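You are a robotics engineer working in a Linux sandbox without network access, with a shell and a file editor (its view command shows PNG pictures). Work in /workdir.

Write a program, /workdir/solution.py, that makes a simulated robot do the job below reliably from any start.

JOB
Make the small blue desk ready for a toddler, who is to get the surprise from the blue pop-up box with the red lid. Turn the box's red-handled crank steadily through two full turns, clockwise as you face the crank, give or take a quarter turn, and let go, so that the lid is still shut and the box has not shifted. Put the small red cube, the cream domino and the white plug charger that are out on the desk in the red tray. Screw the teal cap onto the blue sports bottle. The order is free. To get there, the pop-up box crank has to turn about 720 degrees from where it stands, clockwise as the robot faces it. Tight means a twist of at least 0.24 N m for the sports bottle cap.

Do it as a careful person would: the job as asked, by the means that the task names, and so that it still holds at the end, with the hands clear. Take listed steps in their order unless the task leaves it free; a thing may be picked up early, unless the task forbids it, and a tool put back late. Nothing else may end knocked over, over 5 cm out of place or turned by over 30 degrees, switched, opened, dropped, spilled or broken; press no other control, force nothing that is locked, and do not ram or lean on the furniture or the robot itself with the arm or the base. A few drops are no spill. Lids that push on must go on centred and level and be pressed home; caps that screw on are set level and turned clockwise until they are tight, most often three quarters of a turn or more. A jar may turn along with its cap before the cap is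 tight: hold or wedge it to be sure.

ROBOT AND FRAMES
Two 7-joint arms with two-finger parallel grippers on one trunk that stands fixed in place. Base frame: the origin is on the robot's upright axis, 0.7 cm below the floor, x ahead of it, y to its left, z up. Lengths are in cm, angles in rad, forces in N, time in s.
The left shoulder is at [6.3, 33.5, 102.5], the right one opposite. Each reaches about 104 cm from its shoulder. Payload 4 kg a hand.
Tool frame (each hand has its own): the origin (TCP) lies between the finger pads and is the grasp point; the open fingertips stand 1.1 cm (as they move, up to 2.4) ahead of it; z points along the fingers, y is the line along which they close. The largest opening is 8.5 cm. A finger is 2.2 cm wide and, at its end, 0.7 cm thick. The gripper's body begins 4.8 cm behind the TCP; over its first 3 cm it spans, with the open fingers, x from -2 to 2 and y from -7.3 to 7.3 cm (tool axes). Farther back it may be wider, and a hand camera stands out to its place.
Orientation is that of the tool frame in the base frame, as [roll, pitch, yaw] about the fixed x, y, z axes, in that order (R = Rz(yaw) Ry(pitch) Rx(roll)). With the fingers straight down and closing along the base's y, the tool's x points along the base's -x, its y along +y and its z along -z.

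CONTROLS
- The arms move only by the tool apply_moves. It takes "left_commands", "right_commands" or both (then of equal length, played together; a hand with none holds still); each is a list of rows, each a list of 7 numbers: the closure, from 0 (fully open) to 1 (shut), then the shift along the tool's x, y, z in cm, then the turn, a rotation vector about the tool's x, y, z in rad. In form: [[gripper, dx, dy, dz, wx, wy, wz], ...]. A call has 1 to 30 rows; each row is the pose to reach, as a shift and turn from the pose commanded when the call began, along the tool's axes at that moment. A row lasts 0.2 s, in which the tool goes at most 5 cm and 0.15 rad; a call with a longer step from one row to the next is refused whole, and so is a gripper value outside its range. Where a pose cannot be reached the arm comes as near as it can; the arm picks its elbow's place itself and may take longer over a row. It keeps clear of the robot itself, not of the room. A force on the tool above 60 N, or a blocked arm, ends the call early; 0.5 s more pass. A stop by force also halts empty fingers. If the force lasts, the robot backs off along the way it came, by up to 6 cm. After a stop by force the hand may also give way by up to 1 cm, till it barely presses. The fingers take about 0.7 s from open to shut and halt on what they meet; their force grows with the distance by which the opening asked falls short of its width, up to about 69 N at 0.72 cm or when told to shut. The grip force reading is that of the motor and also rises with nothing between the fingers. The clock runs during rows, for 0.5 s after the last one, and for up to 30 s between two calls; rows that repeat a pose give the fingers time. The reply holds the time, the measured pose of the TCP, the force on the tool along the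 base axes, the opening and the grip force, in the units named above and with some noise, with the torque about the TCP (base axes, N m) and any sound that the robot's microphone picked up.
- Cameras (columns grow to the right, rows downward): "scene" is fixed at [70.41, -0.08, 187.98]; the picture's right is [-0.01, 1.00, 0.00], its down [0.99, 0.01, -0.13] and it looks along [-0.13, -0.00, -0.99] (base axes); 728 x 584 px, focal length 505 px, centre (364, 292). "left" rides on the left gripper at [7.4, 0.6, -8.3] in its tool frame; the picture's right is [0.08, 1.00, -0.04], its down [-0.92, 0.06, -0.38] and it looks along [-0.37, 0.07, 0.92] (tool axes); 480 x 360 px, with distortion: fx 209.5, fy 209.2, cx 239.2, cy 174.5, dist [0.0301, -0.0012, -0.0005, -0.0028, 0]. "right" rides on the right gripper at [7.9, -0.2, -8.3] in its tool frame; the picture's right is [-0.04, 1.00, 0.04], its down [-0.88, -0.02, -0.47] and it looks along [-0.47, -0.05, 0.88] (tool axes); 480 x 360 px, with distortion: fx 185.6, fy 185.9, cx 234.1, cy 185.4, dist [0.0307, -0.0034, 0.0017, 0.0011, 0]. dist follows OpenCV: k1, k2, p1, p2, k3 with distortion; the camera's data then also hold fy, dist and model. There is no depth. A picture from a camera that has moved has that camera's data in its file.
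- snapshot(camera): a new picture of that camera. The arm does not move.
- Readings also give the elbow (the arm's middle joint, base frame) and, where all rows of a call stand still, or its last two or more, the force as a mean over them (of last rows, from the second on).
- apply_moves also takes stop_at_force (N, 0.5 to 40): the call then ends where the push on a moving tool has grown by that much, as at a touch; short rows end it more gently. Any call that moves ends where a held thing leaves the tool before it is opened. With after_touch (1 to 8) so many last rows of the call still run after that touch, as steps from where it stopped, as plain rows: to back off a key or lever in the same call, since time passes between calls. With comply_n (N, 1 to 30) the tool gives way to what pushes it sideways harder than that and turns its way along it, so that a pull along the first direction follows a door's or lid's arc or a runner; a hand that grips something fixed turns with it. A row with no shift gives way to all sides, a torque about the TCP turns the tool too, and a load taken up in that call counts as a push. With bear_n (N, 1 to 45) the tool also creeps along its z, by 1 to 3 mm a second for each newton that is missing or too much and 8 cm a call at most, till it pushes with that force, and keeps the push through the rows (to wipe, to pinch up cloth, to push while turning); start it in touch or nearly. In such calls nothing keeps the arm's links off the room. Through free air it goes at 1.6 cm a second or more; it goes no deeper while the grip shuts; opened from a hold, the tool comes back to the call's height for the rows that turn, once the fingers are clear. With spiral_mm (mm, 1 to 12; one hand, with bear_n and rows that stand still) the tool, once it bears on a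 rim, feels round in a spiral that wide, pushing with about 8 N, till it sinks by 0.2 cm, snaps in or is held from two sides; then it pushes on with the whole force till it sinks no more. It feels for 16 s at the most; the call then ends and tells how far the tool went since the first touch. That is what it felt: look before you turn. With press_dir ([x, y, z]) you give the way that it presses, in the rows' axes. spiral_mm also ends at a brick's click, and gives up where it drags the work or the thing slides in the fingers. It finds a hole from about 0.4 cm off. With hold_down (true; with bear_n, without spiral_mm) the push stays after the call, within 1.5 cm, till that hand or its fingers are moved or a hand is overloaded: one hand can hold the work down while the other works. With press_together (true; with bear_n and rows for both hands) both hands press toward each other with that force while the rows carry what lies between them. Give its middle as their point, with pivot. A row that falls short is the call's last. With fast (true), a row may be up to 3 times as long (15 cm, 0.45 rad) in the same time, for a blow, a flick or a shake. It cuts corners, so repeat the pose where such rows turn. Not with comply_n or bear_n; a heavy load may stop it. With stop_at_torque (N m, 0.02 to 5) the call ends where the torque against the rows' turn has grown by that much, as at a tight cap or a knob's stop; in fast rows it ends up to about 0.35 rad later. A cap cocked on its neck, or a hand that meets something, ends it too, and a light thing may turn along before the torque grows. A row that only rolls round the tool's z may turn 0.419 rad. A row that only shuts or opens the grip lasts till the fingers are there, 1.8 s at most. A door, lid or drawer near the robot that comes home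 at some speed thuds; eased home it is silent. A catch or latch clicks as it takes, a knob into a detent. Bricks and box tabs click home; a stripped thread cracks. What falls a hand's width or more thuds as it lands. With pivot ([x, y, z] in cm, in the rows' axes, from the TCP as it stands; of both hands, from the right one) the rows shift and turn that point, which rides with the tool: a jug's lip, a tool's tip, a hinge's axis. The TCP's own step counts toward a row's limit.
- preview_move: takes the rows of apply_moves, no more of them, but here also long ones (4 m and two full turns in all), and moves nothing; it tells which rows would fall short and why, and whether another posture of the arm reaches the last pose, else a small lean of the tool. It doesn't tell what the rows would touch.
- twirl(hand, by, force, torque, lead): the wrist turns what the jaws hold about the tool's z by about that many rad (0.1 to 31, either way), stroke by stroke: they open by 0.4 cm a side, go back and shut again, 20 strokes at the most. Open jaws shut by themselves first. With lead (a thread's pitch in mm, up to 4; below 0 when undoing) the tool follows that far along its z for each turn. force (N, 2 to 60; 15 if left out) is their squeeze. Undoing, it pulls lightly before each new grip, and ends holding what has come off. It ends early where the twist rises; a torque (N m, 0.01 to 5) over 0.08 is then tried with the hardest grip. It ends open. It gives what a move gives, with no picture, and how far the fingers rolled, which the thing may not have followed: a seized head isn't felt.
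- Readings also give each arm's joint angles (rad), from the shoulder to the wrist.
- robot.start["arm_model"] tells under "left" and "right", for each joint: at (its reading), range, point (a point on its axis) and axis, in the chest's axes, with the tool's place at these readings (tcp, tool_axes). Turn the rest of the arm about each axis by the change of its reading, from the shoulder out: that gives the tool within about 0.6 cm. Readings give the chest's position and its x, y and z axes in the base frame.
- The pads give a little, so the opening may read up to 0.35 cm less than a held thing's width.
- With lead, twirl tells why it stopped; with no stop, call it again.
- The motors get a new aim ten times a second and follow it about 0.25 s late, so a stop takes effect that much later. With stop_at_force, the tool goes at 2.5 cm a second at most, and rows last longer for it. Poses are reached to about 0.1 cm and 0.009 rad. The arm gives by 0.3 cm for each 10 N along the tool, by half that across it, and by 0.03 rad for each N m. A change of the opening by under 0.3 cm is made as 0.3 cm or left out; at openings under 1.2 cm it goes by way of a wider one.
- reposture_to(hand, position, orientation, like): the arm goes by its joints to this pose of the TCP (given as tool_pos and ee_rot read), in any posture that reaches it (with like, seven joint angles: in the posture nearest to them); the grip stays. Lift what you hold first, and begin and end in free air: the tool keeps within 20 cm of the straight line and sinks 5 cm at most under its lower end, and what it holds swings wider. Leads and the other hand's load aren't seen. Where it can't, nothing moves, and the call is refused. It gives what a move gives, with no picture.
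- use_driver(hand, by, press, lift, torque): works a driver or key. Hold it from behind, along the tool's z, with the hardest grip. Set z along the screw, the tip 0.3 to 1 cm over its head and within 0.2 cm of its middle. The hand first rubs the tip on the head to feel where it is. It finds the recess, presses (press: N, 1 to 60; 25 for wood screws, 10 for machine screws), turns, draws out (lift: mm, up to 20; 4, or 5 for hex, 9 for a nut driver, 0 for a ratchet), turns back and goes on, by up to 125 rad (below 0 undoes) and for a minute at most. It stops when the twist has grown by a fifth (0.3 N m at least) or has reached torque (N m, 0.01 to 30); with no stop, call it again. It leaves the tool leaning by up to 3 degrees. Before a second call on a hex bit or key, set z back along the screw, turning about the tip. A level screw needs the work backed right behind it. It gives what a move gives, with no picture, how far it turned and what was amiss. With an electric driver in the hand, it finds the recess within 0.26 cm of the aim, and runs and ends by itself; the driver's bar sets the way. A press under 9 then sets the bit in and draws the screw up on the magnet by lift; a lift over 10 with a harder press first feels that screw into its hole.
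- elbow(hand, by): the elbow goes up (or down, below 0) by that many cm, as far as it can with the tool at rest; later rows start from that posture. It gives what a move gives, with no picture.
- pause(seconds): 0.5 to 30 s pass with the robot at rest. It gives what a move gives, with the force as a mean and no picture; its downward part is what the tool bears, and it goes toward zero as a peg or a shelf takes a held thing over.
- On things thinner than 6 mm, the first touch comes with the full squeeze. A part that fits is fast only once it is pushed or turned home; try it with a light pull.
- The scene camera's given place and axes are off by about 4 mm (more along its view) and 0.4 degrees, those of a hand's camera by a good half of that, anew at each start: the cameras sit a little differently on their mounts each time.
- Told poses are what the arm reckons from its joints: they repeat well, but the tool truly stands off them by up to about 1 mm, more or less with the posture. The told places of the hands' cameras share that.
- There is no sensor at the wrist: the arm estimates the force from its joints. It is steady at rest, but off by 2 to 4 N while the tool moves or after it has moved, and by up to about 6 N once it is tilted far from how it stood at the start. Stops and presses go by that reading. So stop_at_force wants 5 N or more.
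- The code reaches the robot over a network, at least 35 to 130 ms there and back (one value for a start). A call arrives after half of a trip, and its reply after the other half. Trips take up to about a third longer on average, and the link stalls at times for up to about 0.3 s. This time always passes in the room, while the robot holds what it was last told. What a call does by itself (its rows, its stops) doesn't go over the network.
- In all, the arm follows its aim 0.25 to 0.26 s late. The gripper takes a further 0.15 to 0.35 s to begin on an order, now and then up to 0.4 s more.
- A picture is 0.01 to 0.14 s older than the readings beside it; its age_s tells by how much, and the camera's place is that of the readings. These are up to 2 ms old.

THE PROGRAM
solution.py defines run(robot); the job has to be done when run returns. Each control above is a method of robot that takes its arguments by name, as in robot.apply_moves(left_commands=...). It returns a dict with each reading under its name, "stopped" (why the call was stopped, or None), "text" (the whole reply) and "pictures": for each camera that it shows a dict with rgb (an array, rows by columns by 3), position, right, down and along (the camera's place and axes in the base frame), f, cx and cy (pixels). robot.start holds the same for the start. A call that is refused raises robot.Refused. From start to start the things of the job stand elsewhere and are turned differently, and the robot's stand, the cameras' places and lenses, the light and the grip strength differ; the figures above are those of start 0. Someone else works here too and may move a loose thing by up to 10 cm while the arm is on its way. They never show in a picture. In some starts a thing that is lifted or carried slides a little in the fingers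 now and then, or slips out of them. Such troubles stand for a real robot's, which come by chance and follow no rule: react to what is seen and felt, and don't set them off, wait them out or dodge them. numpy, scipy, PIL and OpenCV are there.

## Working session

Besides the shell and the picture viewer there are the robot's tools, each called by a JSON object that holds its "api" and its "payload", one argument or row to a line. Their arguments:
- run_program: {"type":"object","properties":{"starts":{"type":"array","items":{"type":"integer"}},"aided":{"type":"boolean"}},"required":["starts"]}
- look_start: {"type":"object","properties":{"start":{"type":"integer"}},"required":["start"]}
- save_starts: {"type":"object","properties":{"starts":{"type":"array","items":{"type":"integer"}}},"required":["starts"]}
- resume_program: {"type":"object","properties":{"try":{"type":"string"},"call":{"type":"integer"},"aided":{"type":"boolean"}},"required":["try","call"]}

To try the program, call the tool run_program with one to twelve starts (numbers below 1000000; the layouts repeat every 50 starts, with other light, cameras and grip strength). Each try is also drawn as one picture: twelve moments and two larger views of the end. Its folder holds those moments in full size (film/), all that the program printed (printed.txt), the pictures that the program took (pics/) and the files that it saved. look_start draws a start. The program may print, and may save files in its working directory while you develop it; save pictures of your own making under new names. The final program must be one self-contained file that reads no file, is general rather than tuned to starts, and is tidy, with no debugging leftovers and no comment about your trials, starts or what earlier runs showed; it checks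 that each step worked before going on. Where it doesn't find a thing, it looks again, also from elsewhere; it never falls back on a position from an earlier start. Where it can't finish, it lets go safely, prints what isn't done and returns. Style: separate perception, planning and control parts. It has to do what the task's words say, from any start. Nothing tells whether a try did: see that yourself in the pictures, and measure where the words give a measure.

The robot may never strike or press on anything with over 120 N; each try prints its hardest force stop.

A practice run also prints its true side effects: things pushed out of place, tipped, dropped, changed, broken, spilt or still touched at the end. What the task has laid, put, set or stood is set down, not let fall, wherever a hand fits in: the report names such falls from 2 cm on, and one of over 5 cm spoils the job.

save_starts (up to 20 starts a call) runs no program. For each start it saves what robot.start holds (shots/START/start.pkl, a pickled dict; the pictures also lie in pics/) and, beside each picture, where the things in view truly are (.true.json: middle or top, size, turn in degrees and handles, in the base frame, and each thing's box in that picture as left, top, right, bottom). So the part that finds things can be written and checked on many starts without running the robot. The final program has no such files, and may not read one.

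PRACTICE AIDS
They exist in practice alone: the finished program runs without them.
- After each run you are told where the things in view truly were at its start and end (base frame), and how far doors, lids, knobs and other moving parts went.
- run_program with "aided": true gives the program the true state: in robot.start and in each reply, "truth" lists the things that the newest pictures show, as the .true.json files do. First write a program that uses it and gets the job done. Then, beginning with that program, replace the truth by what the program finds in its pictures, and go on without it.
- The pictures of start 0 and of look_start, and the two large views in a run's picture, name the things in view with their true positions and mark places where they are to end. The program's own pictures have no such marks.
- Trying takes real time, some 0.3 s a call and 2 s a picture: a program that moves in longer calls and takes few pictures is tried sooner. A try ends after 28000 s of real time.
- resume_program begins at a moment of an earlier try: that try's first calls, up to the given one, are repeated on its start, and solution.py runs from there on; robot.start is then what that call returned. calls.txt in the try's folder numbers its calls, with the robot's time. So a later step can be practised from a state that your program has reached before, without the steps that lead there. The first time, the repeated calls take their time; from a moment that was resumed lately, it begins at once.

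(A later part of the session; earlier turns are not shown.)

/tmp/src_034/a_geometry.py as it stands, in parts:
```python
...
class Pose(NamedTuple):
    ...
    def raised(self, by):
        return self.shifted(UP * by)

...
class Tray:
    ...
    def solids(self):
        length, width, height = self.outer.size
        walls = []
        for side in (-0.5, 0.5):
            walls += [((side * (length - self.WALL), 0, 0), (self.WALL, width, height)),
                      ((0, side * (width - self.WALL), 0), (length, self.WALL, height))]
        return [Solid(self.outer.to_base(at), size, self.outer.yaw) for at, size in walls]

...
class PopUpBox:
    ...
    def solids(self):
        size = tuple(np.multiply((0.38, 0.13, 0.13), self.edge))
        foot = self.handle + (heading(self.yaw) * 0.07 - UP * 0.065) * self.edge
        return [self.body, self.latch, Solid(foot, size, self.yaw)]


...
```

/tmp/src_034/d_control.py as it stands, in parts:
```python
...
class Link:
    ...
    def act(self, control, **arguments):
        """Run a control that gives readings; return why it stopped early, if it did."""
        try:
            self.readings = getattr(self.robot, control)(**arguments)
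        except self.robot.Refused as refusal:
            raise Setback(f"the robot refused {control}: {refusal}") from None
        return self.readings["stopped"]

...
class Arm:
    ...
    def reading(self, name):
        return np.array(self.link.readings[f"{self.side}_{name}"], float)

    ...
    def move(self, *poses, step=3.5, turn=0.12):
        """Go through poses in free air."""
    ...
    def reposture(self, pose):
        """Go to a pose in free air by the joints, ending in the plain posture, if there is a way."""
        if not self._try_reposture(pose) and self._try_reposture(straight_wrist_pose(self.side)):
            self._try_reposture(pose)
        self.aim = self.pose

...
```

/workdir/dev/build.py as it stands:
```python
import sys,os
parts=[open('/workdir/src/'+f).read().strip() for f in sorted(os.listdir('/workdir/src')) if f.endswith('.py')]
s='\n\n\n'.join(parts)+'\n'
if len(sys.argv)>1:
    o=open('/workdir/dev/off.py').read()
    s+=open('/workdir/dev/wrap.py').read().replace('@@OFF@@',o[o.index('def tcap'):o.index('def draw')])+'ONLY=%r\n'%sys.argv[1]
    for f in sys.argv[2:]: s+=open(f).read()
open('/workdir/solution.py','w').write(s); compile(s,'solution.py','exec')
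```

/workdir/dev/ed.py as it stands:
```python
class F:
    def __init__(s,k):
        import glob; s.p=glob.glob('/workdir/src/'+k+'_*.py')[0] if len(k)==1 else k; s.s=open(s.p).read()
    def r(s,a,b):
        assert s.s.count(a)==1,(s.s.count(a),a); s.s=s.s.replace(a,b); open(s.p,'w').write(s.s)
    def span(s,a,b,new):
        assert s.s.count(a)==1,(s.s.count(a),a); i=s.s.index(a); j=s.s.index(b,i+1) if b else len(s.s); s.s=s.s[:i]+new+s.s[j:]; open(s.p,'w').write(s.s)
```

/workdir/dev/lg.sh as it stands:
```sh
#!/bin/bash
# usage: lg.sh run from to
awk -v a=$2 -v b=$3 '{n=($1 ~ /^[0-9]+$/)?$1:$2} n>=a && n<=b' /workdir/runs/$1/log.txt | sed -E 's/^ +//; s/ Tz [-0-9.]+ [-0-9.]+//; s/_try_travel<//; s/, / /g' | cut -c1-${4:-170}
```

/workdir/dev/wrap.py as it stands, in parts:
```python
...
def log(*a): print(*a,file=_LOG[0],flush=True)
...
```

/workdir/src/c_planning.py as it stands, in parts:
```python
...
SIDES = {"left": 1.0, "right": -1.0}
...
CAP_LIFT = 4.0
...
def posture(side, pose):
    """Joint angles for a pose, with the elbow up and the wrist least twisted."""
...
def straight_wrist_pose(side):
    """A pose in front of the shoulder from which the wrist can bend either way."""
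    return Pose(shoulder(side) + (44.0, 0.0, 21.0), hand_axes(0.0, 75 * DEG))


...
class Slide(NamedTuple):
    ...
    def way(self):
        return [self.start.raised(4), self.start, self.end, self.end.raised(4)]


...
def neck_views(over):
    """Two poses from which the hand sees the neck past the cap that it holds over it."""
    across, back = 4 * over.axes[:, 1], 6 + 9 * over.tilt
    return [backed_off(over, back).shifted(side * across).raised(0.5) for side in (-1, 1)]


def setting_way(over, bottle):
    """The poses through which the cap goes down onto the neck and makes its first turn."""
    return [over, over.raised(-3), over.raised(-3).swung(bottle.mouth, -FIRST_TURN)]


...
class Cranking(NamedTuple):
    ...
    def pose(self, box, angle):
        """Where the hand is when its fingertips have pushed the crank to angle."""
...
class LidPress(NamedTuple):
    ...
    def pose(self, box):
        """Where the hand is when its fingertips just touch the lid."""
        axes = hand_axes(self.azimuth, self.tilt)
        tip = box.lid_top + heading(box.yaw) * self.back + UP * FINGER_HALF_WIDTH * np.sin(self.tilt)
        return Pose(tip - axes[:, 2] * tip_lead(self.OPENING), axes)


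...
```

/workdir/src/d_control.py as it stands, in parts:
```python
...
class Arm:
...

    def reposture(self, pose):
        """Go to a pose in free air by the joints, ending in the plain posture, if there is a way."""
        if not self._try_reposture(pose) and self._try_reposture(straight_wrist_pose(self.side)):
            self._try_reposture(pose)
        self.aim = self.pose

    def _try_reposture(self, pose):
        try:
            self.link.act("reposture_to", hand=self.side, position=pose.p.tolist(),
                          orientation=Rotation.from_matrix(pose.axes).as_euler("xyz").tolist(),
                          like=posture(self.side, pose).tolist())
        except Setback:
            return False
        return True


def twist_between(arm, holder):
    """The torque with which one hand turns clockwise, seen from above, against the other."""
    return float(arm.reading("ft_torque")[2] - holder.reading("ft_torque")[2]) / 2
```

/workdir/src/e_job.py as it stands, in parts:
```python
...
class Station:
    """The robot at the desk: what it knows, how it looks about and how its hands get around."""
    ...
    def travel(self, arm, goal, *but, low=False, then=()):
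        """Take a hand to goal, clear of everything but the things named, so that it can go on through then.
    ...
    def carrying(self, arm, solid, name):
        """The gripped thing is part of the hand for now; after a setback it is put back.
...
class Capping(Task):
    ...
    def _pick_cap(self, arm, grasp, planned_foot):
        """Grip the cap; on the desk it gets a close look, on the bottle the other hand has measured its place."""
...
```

{"api": "run_program", "payload": {
  "starts": [22,33,168,163,103,51,130],
  "aided": true
}}

```text
start 22: the program ran to its end; ended at 107 s after 43 calls; force stops 0; side effects: none; picture: runs/037_start22/film.png
truly, at the start (base frame, cm): pop-up box crank middle [51.6, -28.5, 78.9], turned to 0.0 degrees (shut 0.0, open 360.0); cube block middle [68.3, -37.4, 70.9], turned 37.0 degrees; domino tray middle [61.0, -8.7, 70.6], turned 8.0 degrees; domino middle [71.1, 1.8, 69.9], turned -173.0 degrees; domino tray top [61.0, -8.7, 69.9], turned 8.0 degrees; plug charger middle [73.0, 6.1, 70.6], turned -6.0 degrees; sports bottle middle [72.6, -54.8, 81.5], turned 120.0 degrees; pop-up box lid middle [60.4, -28.8, 82.4], turned to 0.5 degrees (shut 0.0, open 115.0)
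truly, at the end (base frame, cm): pop-up box crank middle [51.9, -28.3, 78.9], turned to 718.1 degrees (shut 0.0, open 360.0); cube block middle [68.3, -37.4, 70.9], turned 37.0 degrees; domino tray middle [61.0, -8.7, 70.6], turned 8.0 degrees; domino middle [71.1, 1.8, 69.9], turned -173.0 degrees; domino tray top [61.0, -8.7, 69.9], turned 8.0 degrees; plug charger middle [73.0, 6.1, 70.6], turned -6.0 degrees; sports bottle middle [72.6, -54.8, 81.6], turned 120.0 degrees
truly, parts that move: pop-up box crank turns from 0 (shut) to 360 (open) degrees: 0 at the start, 0 to 718.1 on the way, 718.1 at the end; pop-up box lid turns from 0 (shut) to 115 (open) degrees: 0.5 at the start, -0 to 0.5 on the way, 0 at the end; small desk drawer slides from 0 (shut) to 291 (open) mm: 0 at the start, 0 to 0 on the way, 0 at the end; pop-up box frog slides from 0 (shut) to 97 (open) mm: 1.5 at the start, 1 to 1.5 on the way, 1 at the end
Not done: putting the domino in the tray; putting the charger in the tray; putting the cube in the tray; screwing the cap onto the bottle.

start 33: the program ran to its end; ended at 91 s after 43 calls; force stops 0; side effects: none; picture: runs/037_start33/film.png
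truly, at the start (base frame, cm): pop-up box crank middle [53.0, -16.4, 75.2], turned to 0.0 degrees (shut 0.0, open 360.0); cube block middle [89.6, -11.5, 67.5], turned -21.0 degrees; domino tray middle [66.7, -3.4, 67.3], turned -8.0 degrees; domino middle [68.8, 16.1, 66.5], turned -31.0 degrees; domino tray top [66.7, -3.4, 66.5], turned -8.0 degrees; plug charger middle [57.7, 14.7, 67.2], turned -3.0 degrees; sports bottle middle [74.9, -24.7, 77.9], turned 115.0 degrees; pop-up box lid middle [61.4, -17.1, 78.7], turned to 0.5 degrees (shut 0.0, open 115.0); sports bottle cap middle [56.7, -35.8, 68.6], turned -96.0 degrees; pop-up box middle [61.4, -17.3, 72.3], turned 174.0 degrees
truly, at the end (base frame, cm): pop-up box crank middle [53.3, -16.4, 75.2], turned to 721.2 degrees (shut 0.0, open 360.0); cube block middle [89.6, -11.5, 67.5], turned -21.0 degrees; domino tray middle [66.7, -3.4, 67.3], turned -8.0 degrees; domino middle [68.8, 16.1, 66.5], turned -31.0 degrees; domino tray top [66.7, -3.4, 66.5], turned -8.0 degrees; plug charger middle [57.7, 14.7, 67.2], turned -3.0 degrees; sports bottle middle [74.9, -24.7, 77.9], turned 115.0 degrees
truly, parts that move: pop-up box crank turns from 0 (shut) to 360 (open) degrees: 0 at the start, 0 to 721.2 on the way, 721.2 at the end; pop-up box lid turns from 0 (shut) to 115 (open) degrees: 0.5 at the start, 0 to 0.5 on the way, 0 at the end; small desk drawer slides from 0 (shut) to 281 (open) mm: 0 at the start, 0 to 0 on the way, 0 at the end; pop-up box frog slides from 0 (shut) to 94 (open) mm: 1.5 at the start, 1 to 1.5 on the way, 1 at the end
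Not done: putting the domino in the tray; putting the charger in the tray; putting the cube in the tray; screwing the cap onto the bottle.

start 168: the program ran to its end; ended at 107 s after 44 calls; force stops 0; side effects: none; picture: runs/037_start168/film.png
truly, at the start (base frame, cm): pop-up box crank middle [43.4, -32.3, 86.0], turned to 0.0 degrees (shut 0.0, open 360.0); cube block middle [70.7, -23.5, 77.3], turned -132.0 degrees; domino tray middle [48.4, -9.3, 77.1], turned 126.0 degrees; domino middle [66.2, -8.4, 76.2], turned 134.0 degrees; domino tray top [48.4, -9.3, 76.2], turned 126.0 degrees; plug charger middle [54.9, 9.3, 77.0], turned 45.0 degrees; sports bottle middle [71.2, -40.9, 88.8], turned 167.0 degrees; pop-up box lid middle [53.0, -33.2, 90.0], turned to 0.5 degrees (shut 0.0, open 115.0); pop-up box middle [53.0, -33.4, 82.7], turned 173.0 degrees; sports bottle cap middle [47.3, -54.4, 78.5], turned -97.0 degrees
truly, at the end (base frame, cm): pop-up box crank middle [43.5, -32.2, 86.0], turned to 718.1 degrees (shut 0.0, open 360.0); cube block middle [70.7, -23.5, 77.3], turned -132.0 degrees; domino tray middle [48.4, -9.3, 77.1], turned 126.0 degrees; domino middle [66.2, -8.4, 76.2], turned 134.0 degrees; domino tray top [48.4, -9.3, 76.2], turned 126.0 degrees; plug charger middle [54.9, 9.3, 77.0], turned 45.0 degrees; sports bottle middle [71.2, -40.9, 88.8], turned 167.0 degrees; pop-up box lid middle [53.0, -33.2, 89.9], turned to 0.0 degrees (shut 0.0, open 115.0); sports bottle cap middle [47.3, -54.4, 78.5], turned -97.0 degrees; pop-up box middle [53.0, -33.4, 82.7], turned 173.0 degrees
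truly, parts that move: pop-up box crank turns from 0 (shut) to 360 (open) degrees: 0 at the start, 0 to 718.1 on the way, 718.1 at the end; pop-up box lid turns from 0 (shut) to 115 (open) degrees: 0.5 at the start, -0 to 0.5 on the way, 0 at the end; small desk drawer slides from 0 (shut) to 320 (open) mm: 0 at the start, 0 to 0 on the way, 0 at the end; pop-up box frog slides from 0 (shut) to 107 (open) mm: 1.7 at the start, 1.1 to 1.7 on the way, 1.1 at the end
Not done: putting the domino in the tray; putting the charger in the tray; putting the cube in the tray; screwing the cap onto the bottle.

start 163: the program ran to its end; ended at 100 s after 42 calls; force stops 0; side effects: none; picture: runs/037_start163/film.png
truly, at the start (base frame, cm): pop-up box crank middle [52.2, -30.1, 87.9], turned to 0.0 degrees (shut 0.0, open 360.0); cube block middle [74.6, -40.6, 79.2], turned 84.0 degrees; domino tray middle [71.2, 3.0, 78.9], turned -93.0 degrees; domino middle [62.0, -18.4, 78.0], turned 87.0 degrees; domino tray top [71.2, 3.0, 78.0], turned -93.0 degrees; plug charger middle [57.8, 14.4, 78.8], turned 111.0 degrees; sports bottle middle [88.5, -40.3, 91.3], turned 3.0 degrees; pop-up box lid middle [61.9, -30.2, 91.9], turned to 0.5 degrees (shut 0.0, open 115.0)
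truly, at the end (base frame, cm): pop-up box crank middle [52.3, -30.1, 87.9], turned to 721.2 degrees (shut 0.0, open 360.0); cube block middle [74.6, -40.6, 79.2], turned 84.0 degrees; domino tray middle [71.2, 3.0, 78.9], turned -93.0 degrees; domino middle [62.0, -18.4, 78.0], turned 87.0 degrees; domino tray top [71.2, 3.0, 78.0], turned -93.0 degrees; plug charger middle [57.8, 14.4, 78.8], turned 111.0 degrees; sports bottle middle [88.5, -40.3, 91.3], turned 3.0 degrees; pop-up box lid middle [61.9, -30.2, 91.8], turned to 0.1 degrees (shut 0.0, open 115.0); sports bottle cap middle [58.0, -52.0, 80.4], turned -92.0 degrees; pop-up box middle [61.9, -30.4, 84.5], turned 178.0 degrees
truly, parts that move: pop-up box crank turns from 0 (shut) to 360 (open) degrees: 0 at the start, 0 to 721.2 on the way, 721.2 at the end; pop-up box lid turns from 0 (shut) to 115 (open) degrees: 0.5 at the start, -0 to 0.5 on the way, 0.1 at the end; small desk drawer slides from 0 (shut) to 322 (open) mm: 0 at the start, 0 to 0 on the way, 0 at the end; pop-up box frog slides from 0 (shut) to 107 (open) mm: 1.7 at the start, 1.1 to 1.7 on the way, 1.2 at the end
Not done: putting the domino in the tray; putting the charger in the tray; putting the cube in the tray; screwing the cap onto the bottle.

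start 103: the program ran to its end; ended at 94 s after 44 calls; force stops 0; side effects: none; picture: runs/037_start103/film.png
truly, at the start (base frame, cm): pop-up box crank middle [46.8, -0.9, 77.7], turned to 0.0 degrees (shut 0.0, open 360.0); cube block middle [58.5, 9.4, 69.8], turned 169.0 degrees; domino tray middle [53.8, 24.7, 69.6], turned 151.0 degrees; domino middle [53.9, 13.5, 68.8], turned 91.0 degrees; domino tray top [53.8, 24.7, 68.8], turned 151.0 degrees; plug charger middle [58.9, 37.5, 69.5], turned -97.0 degrees; sports bottle middle [84.1, -25.2, 80.2], turned 74.0 degrees; pop-up box lid middle [55.4, -1.5, 81.2], turned to 0.5 degrees (shut 0.0, open 115.0); sports bottle cap middle [50.8, -20.7, 70.9], turned -95.0 degrees; pop-up box middle [55.4, -1.6, 74.6], turned 175.0 degrees
truly, at the end (base frame, cm): pop-up box crank middle [46.9, -0.8, 77.7], turned to 717.1 degrees (shut 0.0, open 360.0); cube block middle [58.5, 9.4, 69.8], turned 169.0 degrees; domino tray middle [53.8, 24.7, 69.6], turned 151.0 degrees; domino middle [53.9, 13.5, 68.8], turned 91.0 degrees; domino tray top [53.8, 24.7, 68.8], turned 151.0 degrees; plug charger middle [58.9, 37.5, 69.5], turned -97.0 degrees; sports bottle middle [84.1, -25.2, 80.2], turned 74.0 degrees
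truly, parts that move: pop-up box crank turns from 0 (shut) to 360 (open) degrees: 0 at the start, 0 to 717.1 on the way, 717.1 at the end; pop-up box lid turns from 0 (shut) to 115 (open) degrees: 0.5 at the start, 0 to 0.5 on the way, 0 at the end; small desk drawer slides from 0 (shut) to 287 (open) mm: 0 at the start, 0 to 0 on the way, 0 at the end; pop-up box frog slides from 0 (shut) to 96 (open) mm: 1.5 at the start, 1 to 1.5 on the way, 1 at the end
Not done: putting the domino in the tray; putting the charger in the tray; putting the cube in the tray; screwing the cap onto the bottle.

start 51: the program ran to its end; ended at 100 s after 43 calls; force stops 0; side effects: none; picture: runs/037_start51/film.png
truly, at the start (base frame, cm): pop-up box crank middle [52.3, 17.8, 75.9], turned to 0.0 degrees (shut 0.0, open 360.0); cube block middle [81.6, 26.9, 68.3], turned 119.0 degrees; domino tray middle [64.8, 34.7, 68.0], turned -152.0 degrees; domino middle [60.0, 55.8, 67.2], turned 143.0 degrees; domino tray top [64.8, 34.7, 67.2], turned -152.0 degrees; plug charger middle [52.8, 52.9, 68.0], turned -26.0 degrees; sports bottle middle [85.1, 4.9, 78.9], turned 47.0 degrees; pop-up box lid middle [60.7, 18.6, 79.4], turned to 0.5 degrees (shut 0.0, open 115.0); pop-up box middle [60.7, 18.4, 73.0], turned -176.0 degrees
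truly, at the end (base frame, cm): pop-up box crank middle [52.3, 18.2, 75.9], turned to 712.2 degrees (shut 0.0, open 360.0); cube block middle [81.6, 26.9, 68.3], turned 119.0 degrees; domino tray middle [64.8, 34.7, 68.0], turned -152.0 degrees; domino middle [60.0, 55.8, 67.2], turned 143.0 degrees; domino tray top [64.8, 34.7, 67.2], turned -152.0 degrees; plug charger middle [52.8, 52.9, 68.0], turned -26.0 degrees; sports bottle middle [85.1, 4.9, 78.9], turned 47.0 degrees
truly, parts that move: pop-up box crank turns from 0 (shut) to 360 (open) degrees: 0 at the start, 0 to 712.2 on the way, 712.2 at the end; pop-up box lid turns from 0 (shut) to 115 (open) degrees: 0.5 at the start, 0 to 0.5 on the way, 0 at the end; small desk drawer slides from 0 (shut) to 281 (open) mm: 0 at the start, 0 to 0 on the way, 0 at the end; pop-up box frog slides from 0 (shut) to 94 (open) mm: 1.5 at the start, 1 to 1.5 on the way, 1 at the end
Not done: putting the domino in the tray; putting the charger in the tray; putting the cube in the tray; screwing the cap onto the bottle.

start 130: the program ran to its end; ended at 88 s after 43 calls; force stops 0; side effects: none; picture: runs/037_start130/film.png
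truly, at the start (base frame, cm): pop-up box crank middle [56.5, -0.4, 77.5], turned to 0.0 degrees (shut 0.0, open 360.0); cube block middle [76.1, 1.7, 69.6], turned -93.0 degrees; domino tray middle [62.8, 19.6, 69.3], turned -140.0 degrees; domino middle [75.8, 34.5, 68.5], turned 110.0 degrees; domino tray top [62.8, 19.6, 68.5], turned -140.0 degrees; plug charger middle [78.3, 25.3, 69.3], turned 13.0 degrees; sports bottle middle [92.8, -22.0, 79.8], turned 169.0 degrees; pop-up box lid middle [65.2, -1.1, 81.0], turned to 0.5 degrees (shut 0.0, open 115.0)
truly, at the end (base frame, cm): pop-up box crank middle [56.7, -0.4, 77.5], turned to 722.9 degrees (shut 0.0, open 360.0); cube block middle [76.1, 1.7, 69.6], turned -93.0 degrees; domino tray middle [62.8, 19.6, 69.3], turned -140.0 degrees; domino middle [75.8, 34.5, 68.5], turned 110.0 degrees; domino tray top [62.8, 19.6, 68.5], turned -140.0 degrees; plug charger middle [78.3, 25.3, 69.3], turned 13.0 degrees; sports bottle middle [92.8, -22.0, 79.8], turned 169.0 degrees
truly, parts that move: pop-up box crank turns from 0 (shut) to 360 (open) degrees: 0 at the start, 0 to 722.9 on the way, 722.9 at the end; pop-up box lid turns from 0 (shut) to 115 (open) degrees: 0.5 at the start, 0 to 0.5 on the way, 0 at the end; small desk drawer slides from 0 (shut) to 289 (open) mm: 0 at the start, 0 to 0 on the way, 0 at the end; pop-up box frog slides from 0 (shut) to 96 (open) mm: 1.5 at the start, 1 to 1.5 on the way, 1 at the end
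Not done: putting the domino in the tray; putting the charger in the tray; putting the cube in the tray; screwing the cap onto the bottle.
```

```bash
cd /workdir && for r in runs/037_*; do echo $r; grep -E "YAW|PLAN|^!!|preview|pressing_down<__enter" $r/log.txt | sed -E 's/_measure_box [0-9.]+s//; s/Tz.*w /w /' | cut -c1-140; done; dev/lg.sh 034_start165 100 175 | grep -vE "snap" | cut -c1-175 | head -70
```

```text
runs/037_start103
# 16  YAW true -5.1 est -5.3 pivot [49.2, -1.1, 75.1]
    18 L pressing_down<__enter__ t 42.9 [55.23, -1.78, 83.21] F [-6.7, 4.5, 18.3] w 6.08 7.9  
# 30 _turn 0.3s PLAN right 29 0 edge dist -1.1
# 31  YAW true -5.1 est -5.2 pivot [49.3, -1.1, 75.1]
runs/037_start130
# 15  YAW true -5.7 est -6.0 pivot [58.9, -0.7, 74.9]
    17 R pressing_down<__enter__ t 40.0 [66.69, -1.84, 83.19] F [-6.1, -4.0, 18.0] w 6.15 6.8  
# 29 _turn 0.3s PLAN left 29 0 edge dist -1.6
# 30  YAW true -5.8 est -6.4 pivot [59.1, -0.5, 74.9]
runs/037_start163
# 16  YAW true -1.7 est -2.0 pivot [54.9, -30.2, 85.1]
    18 R pressing_down<__enter__ t 47.1 [61.94, -30.45, 93.82] F [-4.1, 0.0, 18.5] w 6.11 6.6  
# 28 _turn 0.2s PLAN left 38 -50 edge dist -1.8
# 29  YAW true -1.7 est -2.1 pivot [55.0, -30.2, 85.1]
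runs/037_start168
# 15  YAW true -6.9 est -6.9 pivot [46.1, -32.6, 83.2]
    17 R pressing_down<__enter__ t 51.6 [52.79, -33.36, 91.89] F [-4.4, 0.0, 18.6] w 6.32 6.6  
# 29 _turn 0.2s PLAN left 38 -50 edge dist -0.5
# 30  YAW true -6.9 est -7.2 pivot [46.1, -32.6, 83.2]
runs/037_start22
# 16  YAW true -3.4 est -3.6 pivot [54.1, -28.6, 76.3]
    18 R pressing_down<__enter__ t 52.2 [60.28, -28.78, 84.38] F [-3.8, 0.1, 17.2] w 6.28 5.3  
# 28 _turn 0.2s PLAN left 38 -50 edge dist -1.0
# 29  YAW true -3.4 est -4.3 pivot [54.4, -28.5, 76.3]
runs/037_start33
# 15  YAW true -5.8 est -6.1 pivot [55.4, -16.7, 72.7]
    17 R pressing_down<__enter__ t 39.8 [61.32, -17.37, 80.58] F [-3.6, -1.2, 18.5] w 6.28 4.7  
# 29 _turn 0.3s PLAN left 29 -12 edge dist -0.7
# 30  YAW true -5.8 est -6.0 pivot [55.6, -16.6, 72.7]
runs/037_start51
# 15  YAW true 4.0 est 4.2 pivot [54.6, 18.0, 73.4]
    17 L pressing_down<__enter__ t 48.0 [60.6, 18.62, 81.29] F [-4.3, 1.2, 17.4] w 6.15 6.0  
# 29 _turn 0.3s PLAN right 29 25 edge dist -1.6
# 30  YAW true 4.0 est 4.3 pivot [54.7, 18.0, 73.4]
100 R move<rest<stand_back t 174.7 [45.11 -20.32 116.58] F [-0.7 1.8 -2.2] w 4.0 0.1 J 0.3 0.2 -0.3 1.2 0.3 1.7 1.5 E 143 
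101 R _try_reposture<reposture<rest<stand_back t 179.1 [38.04 -41.9 117.01] F [-1.0 2.1 -2.1] w 4.0 0.1 J -1.1 -0.3 0.0 2.1 -0.9 1.3 1.6 E 142 
102 R open_to<rest<stand_back t 180.7 [38.04 -41.89 117.0] F [-1.0 1.8 -2.1] w 8.48 0.0  
# 105 look_round 5.0s ['charger' 'domino' 'cube'] tray True bottle True cap True capped False missing 0
106 R _try_reposture<reposture<travel<reach_round_ t 196.4 [61.99 -40.07 116.63] F [-0.1 1.9 -4.3] w 8.48 0.1 J -0.3 0.1 -0.1 2.3 0.5 -0.7 -0.3 E 144 
108 R move<travel<reach_round_bottle t 198.2 [70.52 -32.42 99.79] F [-0.3 3.2 -4.6] w 8.48 0.0 J -0.0 0.7 -0.0 2.2 0.0 -1.1 0.0 E 135 
110 R move<reach_round_bottle<reach_round_bottle<c t 199.7 [73.14 -32.5 99.99] F [-0.6 3.5 -5.1] w 8.48 0.0  
112 R move<reach_round_bottle<reach_round_bottle<c t 202.4 [79.55 -32.28 99.97] F [-1.1 2.0 -5.5] w 8.48 0.0  
# 112 reach_round az 0 tilt 80 2 
113 R grip<carry_to t 204.5 [79.54 -32.33 100.16] F [-1.7 1.4 -1.6] w 5.5 72.2  
115 R move<settle<_carry<carry_to t 206.2 [79.56 -32.4 101.85] F [-0.1 3.5 -11.9] w 5.5 72.4  
116 R move<_carry<carry_to t 207.6 [81.02 -29.0 101.82] F [-0.1 1.3 -11.2] w 5.5 72.1  
# 117 corr 0.99 -
118 R move<_carry<carry_to t 210.0 [82.58 -25.74 101.98] F [-0.2 2.5 -11.0] w 5.5 72.3  
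# 119 corr 0.98 -
120 R move<_carry<carry_to t 211.5 [84.03 -22.37 101.84] F [-1.0 1.1 -10.5] w 5.5 72.1  
# 121 corr 0.98 -
122 R feel<lower_to<carry_to t 213.8 [83.94 -22.38 100.18] F [-0.7 1.6 -7.0] w 5.5 71.9  
123 R open_to<carry_to t 215.3 [83.96 -22.39 100.03] F [-0.4 1.9 -4.5] w 8.48 0.0  
124 R move<carry_to t 218.4 [75.91 -22.49 100.01] F [0.1 2.4 -3.5] w 8.48 0.1  
126 R move<rest<carry_to t 220.7 [62.04 -20.24 116.7] F [0.8 2.6 -4.8] w 8.48 0.0 J 0.5 0.1 0.0 2.2 -0.7 -0.7 0.5 E 144 
127 R _try_reposture<reposture<rest<carry_to t 227.2 [37.99 -41.91 117.02] F [-1.0 1.8 -2.4] w 8.48 0.1 J -1.1 -0.3 0.0 2.1 -0.9 1.3 1.6 E 142 
# 127 carry_to 0.4s cap - bot -
128 L _try_reposture<reposture<travel<reach_round_ t 234.2 [62.0 19.89 116.61] F [-0.9 1.6 2.7] w 8.51 0.0 J -0.3 0.5 -0.0 1.8 1.5 -1.4 -0.8 E 139 
130 L move<travel<reach_round_bottle t 237.7 [79.47 -14.72 90.48] F [-1.4 0.8 1.2] w 8.51 0.0 J 0.3 1.3 -0.2 1.1 1.0 -0.9 -0.5 E 115 
132 L move<reach_round_bottle<reach_round_bottle<_ t 239.2 [80.59 -17.17 90.12] F [-1.6 0.5 0.8] w 8.51 0.2  
134 L move<reach_round_bottle<reach_round_bottle<_ t 241.9 [83.8 -22.62 90.15] F [-2.0 0.5 0.6] w 8.51 0.1  
# 134 reach_round az -59 tilt 86 1 
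135 L grip<_holding_bottle<__enter__<enter_context t 244.6 [83.86 -22.68 90.14] F [-2.1 1.1 0.3] w 7.3 71.5  
136 L pressing_down<__enter__<_holding_bottle<__en t 246.8 [83.99 -22.74 90.14] F [-2.4 1.1 12.2] w 7.3 71.6  
137 R _try_reposture<reposture<travel<_pick_cap t 253.9 [45.01 -50.11 124.69] F [0.0 0.4 -3.6] w 8.48 0.1 J -0.2 -0.1 0.0 1.5 0.3 1.2 -0.6 E 144 
139 R move<travel<_pick_cap t 257.3 [56.82 -43.44 83.38] F [0.8 0.1 -1.7] w 8.48 0.2 J 0.3 0.6 0.3 2.1 1.5 0.2 -2.2 E 136 
141 R move<settle<_pick_cap t 258.3 [57.17 -43.15 83.57] F [0.9 -0.5 -2.7] w 8.48 0.1  
142 R feel<_pick_cap t 261.9 [59.68 -45.63 77.01] F [0.2 1.2 -1.5] w 8.48 0.0  
143 R grip<_pick_cap<_holding_cap t 263.9 [59.71 -45.62 77.04] F [0.6 0.9 -0.7] w 6.91 72.0  
# 143 _pick_cap (no truth)
144 R move<_holding_cap<__enter__<enter_context t 265.5 [59.65 -45.61 81.01] F [0.9 0.4 -3.0] w 6.91 71.8  
146 R move<travel<_holding_cap t 268.8 [71.51 -22.14 104.57] F [-1.7 0.1 -1.8] w 6.91 71.4 J 0.6 0.6 0.8 1.4 2.3 -0.8 -2.4 E 137 
147 R raise_elbow<travel<_holding_cap< t 270.4 [71.48 -22.19 104.7] F [-0.6 1.2 -1.8] w 6.91 71.9 J 0.4 0.5 0.4 1.4 2.6 -0.7 -2.6 E 139 
148 preview right hand would fall short: row 4 (row 4: joint 7 at its end (1 is at the shoulder); short by 0.0 cm and 0.07 rad; another posture of the arm reaches the las
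149 preview right hand would fall short: row 6 (row 6: joint 7 at its end (1 is at the shoulder); short by 0.0 cm and 0.07 rad; another posture of the arm reaches the las
150 preview right hand would fall short: row 5 (row 5: joint 7 at its end (1 is at the shoulder); short by 0.0 cm and 0.07 rad; another posture of the arm reaches the las
151 preview right hand would fall short: row 5 (row 5: joint 7 at its end (1 is at the shoulder); short by 0.0 cm and 0.07 rad; another posture of the arm reaches the las
152 preview right hand would fall short: row 7 (row 7: joint 7 at its end (1 is at the shoulder); short by 0.0 cm and 0.07 rad; another posture of the arm reaches the las
153 preview right hand would fall short: row 7 (row 7: joint 7 at its end (1 is at the shoulder); short by 0.0 cm and 0.07 rad; another posture of the arm reaches the las
154 preview right hand would fall short: row 6 (row 6: joint 7 at its end (1 is at the shoulder); short by 0.0 cm and 0.07 rad; another posture of the arm reaches the las
155 preview right hand would fall short: row 7 (row 7: joint 7 at its end (1 is at the shoulder); short by 0.0 cm and 0.07 rad; another posture of the arm reaches the las
157 R move<travel<_aim_cap t 272.7 [62.03 -20.22 116.61] F [-0.6 0.3 -1.7] w 6.91 71.2 J 0.8 0.2 0.8 1.4 2.7 -1.0 -2.7 E 143 
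158 reposture_to REFUSED it found no way there; nothing moved
159 reposture_to REFUSED it found no way there; nothing moved
160 preview right hand would fall short: row 4 (row 4: joint 7 at its end (1 is at the shoulder); short by 0.0 cm and 0.07 rad; another posture of the arm reaches the las
161 preview right hand would fall short: row 5 (row 5: joint 7 at its end (1 is at the shoulder); short by 0.0 cm and 0.07 rad; another posture of the arm reaches the las
162 preview right hand would fall short: row 5 (row 5: joint 7 at its end (1 is at the shoulder); short by 0.0 cm and 0.07 rad; another posture of the arm reaches the las
163 preview right hand would fall short: row 5 (row 5: joint 7 at its end (1 is at the shoulder); short by 0.0 cm and 0.07 rad; another posture of the arm reaches the las
164 preview right hand would fall short: row 6 (row 6: joint 7 at its end (1 is at the shoulder); short by 0.0 cm and 0.07 rad; another posture of the arm reaches the las
165 preview right hand would fall short: row 5 (row 5: joint 7 at its end (1 is at the shoulder); short by 0.0 cm and 0.07 rad; another posture of the arm reaches the las
166 preview right hand would fall short: row 7 (row 7: joint 7 at its end (1 is at the shoulder); short by 0.0 cm and 0.07 rad; another posture of the arm reaches the las
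167 preview right hand would fall short: row 7 (row 7: joint 7 at its end (1 is at the shoulder); short by 0.0 cm and 0.07 rad; another posture of the arm reaches the las
!! 167 _aim_cap there is no clear way for the right hand
168 R move<carrying<__exit__<_holding_cap t 274.4 [62.0 -20.13 118.61] F [-1.9 0.9 -1.5] w 6.91 71.8  
170 R move<travel<carrying t 279.3 [59.81 -45.62 78.95] F [1.3 1.6 -1.8] w 6.91 71.7 J 0.2 0.8 0.3 2.0 1.9 0.2 -2.6 E 132 
171 R feel<lower_to<_lower_load t 281.5 [59.8 -45.68 77.1] F [0.1 1.5 -3.1] w 6.91 71.9  
172 R open_to<_lower_load<carrying<__exit__ t 282.9 [59.8 -45.67 77.12] F [0.4 1.6 -3.1] w 8.45 0.1  
173 L pressing_down<__exit__<_holding_bottle<__exi t 283.9 [83.94 -22.73 90.14] F [1.2 -0.1 2.7] w 7.3 71.1  
174 L open_to<_holding_bottle<__exit__<__exit__ t 285.1 [83.83 -22.74 89.82] F [-2.1 1.1 0.2] w 8.48 0.0  
175 L move<_holding_bottle<__exit__<__exit__ t 288.4 [79.36 -14.91 89.79] F [-3.2 -0.8 0.6] w 8.48 0.1  
```

```bash
cd /workdir && python3 - <<'E'
exec(open('/workdir/dev/ed.py').read())
e=F('e')
e.r('''        station = self.station
        self._pick_cap(arm, plan.grasp, planned_foot)
        with station.carrying(arm, station.world.cap.solids()[0], "cap"):
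            if not station.world.is_capped:
                arm.move(arm.pose.raised(CAP_LIFT), step=1.0)
                station.travel(arm, neck_views(plan.over)[0], "cap")
''','''        station, world = self.station, self.station.world
        self._pick_cap(arm, plan.grasp, planned_foot)
        with station.carrying(arm, world.cap.solids()[0], "cap"):
            if not world.is_capped:
                arm.move(arm.pose.raised(CAP_LIFT), step=1.0)
                station.travel(arm, neck_views(plan.over)[0], "cap", then=setting_way(plan.over, world.bottle))
''')
E
python3 dev/build.py c
```

```text
(no output)
```

{"api": "resume_program", "payload": {
  "try": "034_start165",
  "call": 102
}}

```text
start 165: the program ran to its end; ended at 615 s after 267 calls; force stops 0; side effects: none; picture: runs/038_start165/film.png
truly, at the start (base frame, cm): pop-up box crank middle [52.6, -25.2, 84.9], turned to 0.0 degrees (shut 0.0, open 360.0); cube block middle [68.3, -35.1, 76.2], turned -167.0 degrees; domino tray middle [62.6, -0.4, 76.0], turned 130.0 degrees; domino middle [56.6, 15.9, 75.1], turned -72.0 degrees; domino tray top [62.6, -0.4, 75.1], turned 130.0 degrees; plug charger middle [66.6, 19.5, 75.9], turned -28.0 degrees; sports bottle middle [79.5, -32.3, 87.9], turned 57.0 degrees; pop-up box lid middle [62.1, -24.5, 88.7], turned to 0.5 degrees (shut 0.0, open 115.0); pop-up box middle [62.1, -24.7, 81.5], turned -177.0 degrees
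truly, at the end (base frame, cm): pop-up box crank middle [52.6, -25.2, 84.9], turned to 0.0 degrees (shut 0.0, open 360.0); cube block middle [61.9, 0.4, 76.7], turned 25.0 degrees; domino tray middle [62.6, -0.4, 76.0], turned 130.0 degrees; domino middle [59.0, 4.0, 75.5], turned 40.0 degrees; domino tray top [62.6, -0.4, 75.1], turned 130.0 degrees; plug charger middle [65.8, -4.3, 76.3], turned 26.0 degrees; sports bottle middle [79.4, -32.1, 87.9], turned 57.0 degrees; pop-up box lid middle [62.1, -24.5, 88.7], turned to 0.0 degrees (shut 0.0, open 115.0)
truly, parts that move: pop-up box crank turns from 0 (shut) to 360 (open) degrees: 0 at the start, 0 to 0 on the way, 0 at the end; pop-up box lid turns from 0 (shut) to 115 (open) degrees: 0.5 at the start, 0 to 0.5 on the way, 0 at the end; small desk drawer slides from 0 (shut) to 317 (open) mm: 0 at the start, 0 to 0 on the way, 0 at the end
Setback in screwing the cap onto the bottle: there is no clear way for the right hand.
Not done: putting the cube in the tray; turning the crank twice (it has turned -0 degrees).
```

```bash
cd /workdir && r=$(ls runs | tail -1); echo $r; cat runs/$r/printed.txt; grep -E "^!!|preview|REFUSED|_pick_cap|_holding_cap|_aim_cap" runs/$r/log.txt | grep -v snap | sed -E 's/^ +//; s/ Tz [-0-9.]+ [-0-9.]+//; s/_try_travel<//; s/, / /g' | cut -c1-170 | head -50
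```

```text
038_start165
Setback in screwing the cap onto the bottle: there is no clear way for the right hand.
Not done: putting the cube in the tray; turning the crank twice (it has turned -0 degrees).
62 R _try_reposture<reposture<travel<_pick_cap t 302.7 [44.98 -50.12 124.59] F [0.3 1.2 -3.7] w 8.48 0.1 J -0.2 -0.1 -0.0 1.5 0.3 1.2 -0.6 E 144 
64 R move<travel<_pick_cap t 306.2 [56.9 -43.34 83.36] F [0.5 0.7 -2.0] w 8.48 0.2 J 0.3 0.6 0.3 2.1 1.5 0.2 -2.3 E 136 
66 R move<settle<_pick_cap t 307.1 [57.14 -43.3 83.46] F [0.5 0.5 -2.0] w 8.48 0.0  
67 R feel<_pick_cap t 310.7 [59.79 -45.56 76.92] F [2.0 -0.1 -1.4] w 8.48 0.1  
68 R grip<_pick_cap<_holding_cap t 312.6 [59.76 -45.63 76.89] F [1.9 0.1 -1.8] w 6.91 72.5  
# 68 _pick_cap (no truth)
69 R move<_holding_cap<__enter__<enter_context t 314.1 [59.8 -45.56 80.89] F [0.8 0.1 -2.4] w 6.91 72.6  
71 R move<travel<_holding_cap t 317.6 [71.49 -22.43 104.72] F [-0.9 0.6 -1.3] w 6.91 72.4 J 0.6 0.5 0.7 1.4 2.4 -0.8 -2.4 E 138 
72 R raise_elbow<travel<_holding_cap< t 318.7 [71.45 -22.42 104.74] F [-0.9 1.4 -1.8] w 6.91 72.5 J 0.5 0.5 0.6 1.4 2.4 -0.8 -2.4 E 139 
73 preview right hand would fall short: row 4 (row 4: joint 7 at its end (1 is at the shoulder); short by 0.0 cm and 0.07 rad; another posture of the arm reaches the last
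74 preview right hand would fall short: row 6 (row 6: joint 7 at its end (1 is at the shoulder); short by 0.0 cm and 0.07 rad; another posture of the arm reaches the last
75 preview right hand would fall short: row 5 (row 5: joint 7 at its end (1 is at the shoulder); short by 0.0 cm and 0.07 rad; another posture of the arm reaches the last
76 preview right hand would fall short: row 5 (row 5: joint 7 at its end (1 is at the shoulder); short by 0.0 cm and 0.07 rad; another posture of the arm reaches the last
77 preview right hand would fall short: row 7 (row 7: joint 7 at its end (1 is at the shoulder); short by 0.0 cm and 0.07 rad; another posture of the arm reaches the last
78 preview right hand would fall short: row 7 (row 7: joint 7 at its end (1 is at the shoulder); short by 0.0 cm and 0.07 rad; another posture of the arm reaches the last
79 preview right hand would fall short: row 6 (row 6: joint 7 at its end (1 is at the shoulder); short by 0.0 cm and 0.07 rad; another posture of the arm reaches the last
80 preview right hand would fall short: row 7 (row 7: joint 7 at its end (1 is at the shoulder); short by 0.0 cm and 0.07 rad; another posture of the arm reaches the last
82 R move<travel<_aim_cap t 321.7 [62.03 -20.18 116.55] F [-1.1 0.0 -1.2] w 6.91 72.1 J 0.8 0.2 0.8 1.5 2.7 -0.9 -2.7 E 143 
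83 reposture_to REFUSED it found no way there; nothing moved
84 reposture_to REFUSED it found no way there; nothing moved
85 preview right hand would fall short: row 4 (row 4: joint 7 at its end (1 is at the shoulder); short by 0.0 cm and 0.07 rad; another posture of the arm reaches the last
86 preview right hand would fall short: row 5 (row 5: joint 7 at its end (1 is at the shoulder); short by 0.0 cm and 0.07 rad; another posture of the arm reaches the last
87 preview right hand would fall short: row 5 (row 5: joint 7 at its end (1 is at the shoulder); short by 0.0 cm and 0.07 rad; another posture of the arm reaches the last
88 preview right hand would fall short: row 5 (row 5: joint 7 at its end (1 is at the shoulder); short by 0.0 cm and 0.07 rad; another posture of the arm reaches the last
89 preview right hand would fall short: row 6 (row 6: joint 7 at its end (1 is at the shoulder); short by 0.0 cm and 0.07 rad; another posture of the arm reaches the last
90 preview right hand would fall short: row 5 (row 5: joint 7 at its end (1 is at the shoulder); short by 0.0 cm and 0.07 rad; another posture of the arm reaches the last
91 preview right hand would fall short: row 7 (row 7: joint 7 at its end (1 is at the shoulder); short by 0.0 cm and 0.07 rad; another posture of the arm reaches the last
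92 preview right hand would fall short: row 7 (row 7: joint 7 at its end (1 is at the shoulder); short by 0.0 cm and 0.07 rad; another posture of the arm reaches the last
!! 92 _aim_cap there is no clear way for the right hand
93 R move<carrying<__exit__<_holding_cap t 323.4 [62.0 -20.18 118.56] F [-0.5 0.3 -1.6] w 6.91 72.5  
!! 103 attempt there is no clear way for the right hand
120 R _try_reposture<reposture<travel<_pick_cap t 391.1 [44.97 -50.18 116.55] F [-0.9 0.1 -2.9] w 8.45 0.0 J -0.3 -0.1 0.0 1.8 0.2 0.9 -0.3 E 144 
122 R move<travel<_pick_cap t 394.1 [56.68 -43.95 83.45] F [0.5 0.1 -2.4] w 8.48 0.0 J 0.5 0.7 0.8 2.2 1.0 -0.2 -1.6 E 134 
123 R raise_elbow<travel<_pick_cap t 399.3 [56.66 -43.96 83.5] F [1.1 0.6 -2.5] w 8.45 0.2 J 0.1 0.6 0.2 2.2 -1.0 -0.2 0.5 E 137 
125 R move<settle<_pick_cap t 400.2 [56.85 -43.83 83.38] F [0.9 0.3 -1.5] w 8.45 0.0  
126 R feel<_pick_cap t 403.8 [59.71 -45.69 76.9] F [1.0 -0.9 -1.6] w 8.45 0.0  
127 R grip<_pick_cap<_holding_cap t 405.7 [59.75 -45.71 76.93] F [1.5 0.4 0.2] w 6.85 71.9  
# 127 _pick_cap (no truth)
128 R move<_holding_cap<__enter__<enter_context t 407.4 [59.8 -45.63 80.94] F [0.4 -1.3 -3.3] w 6.85 71.6  
130 R move<travel<_holding_cap t 410.5 [71.53 -22.61 104.65] F [-1.1 0.5 -0.6] w 6.85 71.8 J 0.3 0.5 0.4 1.4 -0.5 0.7 0.5 E 139 
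132 R move<travel<_aim_cap t 411.4 [71.43 -22.84 104.65] F [-0.8 0.9 -1.0] w 6.85 71.0 J 0.3 0.5 0.4 1.4 -0.5 0.7 0.6 E 139 
135 R move<travel<_aim_cap t 413.6 [74.11 -30.43 104.75] F [-0.9 1.2 -2.4] w 6.85 71.7 J 0.1 0.5 0.3 1.3 -0.6 0.8 0.7 E 138 
# 136 _aim_cap (no truth)
```

```bash
cd /workdir && python3 - <<'E'
exec(open('/workdir/dev/ed.py').read())
e=F('d')
e.span('    def reposture(self, pose):','def twist_between','''    def reposture(self, pose):
        """Go to a pose in free air by the joints, ending in the plain posture, if there is a way.

        Where there is no direct one, the wrist is straightened and unwound first.
        """
        if not self._try_reposture(pose):
            straight = straight_wrist_pose(self.side)
            self._try_reposture(straight, winding=self.reading("joint angles") * (0, 0, 0, 0, 1, 0, 1))
            self._try_reposture(straight)
            self._try_reposture(pose)
        self.aim = self.pose

    def _try_reposture(self, pose, winding=0.0):
        try:
            self.link.act("reposture_to", hand=self.side, position=pose.p.tolist(),
                          orientation=Rotation.from_matrix(pose.axes).as_euler("xyz").tolist(),
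                          like=(posture(self.side, pose) + winding).tolist())
        except Setback:
            return False
        return True


''')
E
cat > /tmp/q.py <<'E'
exec(open('/workdir/dev/off.py').read())
for s in SIDES: print(posture(s,straight_wrist_pose(s)))
E
python3 /tmp/q.py; python3 dev/build.py c
```

```text
[-0.   -0.38  0.    2.28  0.   -0.06  0.  ]
[ 0.   -0.38  0.    2.28 -0.   -0.06 -0.  ]
```

{"api": "resume_program", "payload": {
  "try": "034_start165",
  "call": 102
}}

```text
start 165: the program ran to its end; ended at 527 s after 214 calls; force stops 0; side effects: none; picture: runs/039_start165/film.png
truly, at the start (base frame, cm): pop-up box crank middle [52.6, -25.2, 84.9], turned to 0.0 degrees (shut 0.0, open 360.0); cube block middle [68.3, -35.1, 76.2], turned -167.0 degrees; domino tray middle [62.6, -0.4, 76.0], turned 130.0 degrees; domino middle [56.6, 15.9, 75.1], turned -72.0 degrees; domino tray top [62.6, -0.4, 75.1], turned 130.0 degrees; plug charger middle [66.6, 19.5, 75.9], turned -28.0 degrees; sports bottle middle [79.5, -32.3, 87.9], turned 57.0 degrees; pop-up box lid middle [62.1, -24.5, 88.7], turned to 0.5 degrees (shut 0.0, open 115.0); pop-up box middle [62.1, -24.7, 81.5], turned -177.0 degrees
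truly, at the end (base frame, cm): pop-up box crank middle [52.6, -25.2, 84.9], turned to 0.0 degrees (shut 0.0, open 360.0); cube block middle [61.9, 0.4, 76.7], turned 25.0 degrees; domino tray middle [62.6, -0.4, 76.0], turned 130.0 degrees; domino middle [59.0, 4.0, 75.5], turned 40.0 degrees; domino tray top [62.6, -0.4, 75.1], turned 130.0 degrees; plug charger middle [65.8, -4.3, 76.3], turned 26.0 degrees; sports bottle middle [79.7, -32.2, 87.9], turned 57.0 degrees; pop-up box lid middle [62.1, -24.5, 88.7], turned to 0.0 degrees (shut 0.0, open 115.0)
truly, parts that move: pop-up box crank turns from 0 (shut) to 360 (open) degrees: 0 at the start, 0 to 0 on the way, 0 at the end; pop-up box lid turns from 0 (shut) to 115 (open) degrees: 0.5 at the start, 0 to 0.5 on the way, 0 at the end; small desk drawer slides from 0 (shut) to 317 (open) mm: 0 at the start, 0 to 0 on the way, 0 at the end
Not done: putting the cube in the tray; turning the crank twice (it has turned -0 degrees).
```

```bash
cd /workdir && r=$(ls runs | tail -1); echo $r; cat runs/$r/printed.txt; grep -E "^!!|REFUSED|_pick_cap|_holding_cap|_aim_cap" runs/$r/log.txt | grep -v snap | sed -E 's/^ +//; s/ Tz [-0-9.]+ [-0-9.]+//; s/_try_travel<//; s/, / /g' | cut -c1-170 | head -30
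```

```text
039_start165
Not done: putting the cube in the tray; turning the crank twice (it has turned -0 degrees).
62 R _try_reposture<reposture<travel<_pick_cap t 299.7 [44.96 -50.19 124.61] F [1.4 0.9 -2.4] w 8.48 0.1 J -0.2 -0.1 -0.0 1.5 0.3 1.2 -0.6 E 144 
64 R move<travel<_pick_cap t 303.3 [56.69 -43.22 83.36] F [-0.1 0.7 -1.1] w 8.48 0.1 J 0.3 0.6 0.3 2.1 1.5 0.2 -2.2 E 136 
66 R move<settle<_pick_cap t 304.2 [57.11 -43.32 83.38] F [0.4 0.8 -1.3] w 8.51 0.1  
67 R feel<_pick_cap t 307.8 [59.71 -45.63 77.0] F [0.3 1.0 -0.8] w 8.48 0.0  
68 R grip<_pick_cap<_holding_cap t 309.7 [59.7 -45.62 77.04] F [0.8 0.9 2.6] w 6.91 72.6  
# 68 _pick_cap (no truth)
69 R move<_holding_cap<__enter__<enter_context t 311.3 [59.7 -45.59 81.09] F [0.4 -0.1 -3.9] w 6.91 72.1  
71 R move<travel<_holding_cap t 315.2 [71.68 -22.24 104.59] F [-1.7 -0.4 -1.9] w 6.91 72.3 J -0.4 0.7 -1.0 1.4 0.8 0.8 -0.4 E 135 
72 R raise_elbow<travel<_holding_cap< t 318.2 [71.6 -22.22 104.51] F [-0.5 1.5 -1.1] w 6.91 72.6 J 0.1 0.5 0.0 1.4 -0.2 0.7 0.4 E 139 
74 R move<travel<_aim_cap t 319.1 [71.25 -22.75 104.64] F [0.3 2.3 -1.2] w 6.91 72.1 J 0.1 0.5 0.0 1.4 -0.2 0.7 0.4 E 140 
77 R move<travel<_aim_cap t 320.5 [73.74 -30.25 104.67] F [-1.5 1.5 -1.2] w 6.91 72.2 J -0.1 0.5 -0.0 1.3 -0.3 0.7 0.5 E 138 
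# 78 _aim_cap (no truth)
```

```bash
cd /workdir && cat > dev/exp_unwind.py <<'E'

def _run(robot):
    st=Station(robot); arm=st.arms['right']; arm.closure=1.0
    log('J',arm.reading('joint angles')); arm.reposture(arm.pose); log('J',arm.reading('joint angles'),arm.opening)
E
python3 dev/build.py c dev/exp_unwind.py
```

```text
(no output)
```

{"api": "resume_program", "payload": {
  "try": "034_start165",
  "call": 157
}}

```text
start 165: the program ran to its end; ended at 276 s after 8 calls; force stops 0; side effects: sports bottle is still touched; sports bottle/cap is still touched; picture: runs/040_start165/film.png
truly, at the start (base frame, cm): pop-up box crank middle [52.6, -25.2, 84.9], turned to 0.0 degrees (shut 0.0, open 360.0); cube block middle [68.3, -35.1, 76.2], turned -167.0 degrees; domino tray middle [62.6, -0.4, 76.0], turned 130.0 degrees; domino middle [56.6, 15.9, 75.1], turned -72.0 degrees; domino tray top [62.6, -0.4, 75.1], turned 130.0 degrees; plug charger middle [66.6, 19.5, 75.9], turned -28.0 degrees; sports bottle middle [79.5, -32.3, 87.9], turned 57.0 degrees; pop-up box lid middle [62.1, -24.5, 88.7], turned to 0.5 degrees (shut 0.0, open 115.0); pop-up box middle [62.1, -24.7, 81.5], turned -177.0 degrees
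truly, at the end (base frame, cm): pop-up box crank middle [52.6, -25.2, 84.9], turned to 0.0 degrees (shut 0.0, open 360.0); cube block middle [61.9, 0.4, 76.7], turned 25.0 degrees; domino tray middle [62.6, -0.4, 76.0], turned 130.0 degrees; domino middle [59.0, 4.0, 75.5], turned 40.0 degrees; domino tray top [62.6, -0.4, 75.1], turned 130.0 degrees; plug charger middle [65.8, -4.3, 76.3], turned 26.0 degrees; sports bottle middle [84.1, -22.4, 87.9], turned 57.0 degrees; sports bottle cap middle [50.5, -33.6, 124.3], turned -52.0 degrees; pop-up box lid middle [62.1, -24.5, 88.7], turned to 0.0 degrees (shut 0.0, open 115.0); pop-up box middle [62.1, -24.7, 81.5], turned -177.0 degrees; small desk middle [75.5, -17.2, 36.9], turned -87.0 degrees; router middle [85.9, 7.1, 83.7], turned -84.0 degrees
truly, parts that move: pop-up box crank turns from 0 (shut) to 360 (open) degrees: 0 at the start, 0 to 0 on the way, 0 at the end; pop-up box lid turns from 0 (shut) to 115 (open) degrees: 0.5 at the start, 0 to 0.5 on the way, 0 at the end; small desk drawer slides from 0 (shut) to 317 (open) mm: 0 at the start, 0 to 0 on the way, 0 at the end
```

```bash
cd /workdir && r=$(ls runs | tail -1); echo $r; cut -c1-200 runs/$r/log.txt
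```

```text
040_start165
J [ 0.82  0.24  0.84  1.45  2.73 -0.96 -2.73]
    1 reposture_to REFUSED it found no way there; nothing moved
    2 R _try_reposture<reposture<_run<run<<module> t 275.8 [50.24, -33.46, 123.46] F [0.8, 1.4, -4.3] Tz -0.22 0.26 w 6.88 73.4 J 0.1 -0.4 0.1 2.3 2.6 0.1 -2.5 E 141 
    3 reposture_to REFUSED it found no way there; nothing moved
    4 reposture_to REFUSED it found no way there; nothing moved
J [ 0.12 -0.38  0.09  2.28  2.57  0.08 -2.54] 6.88
```

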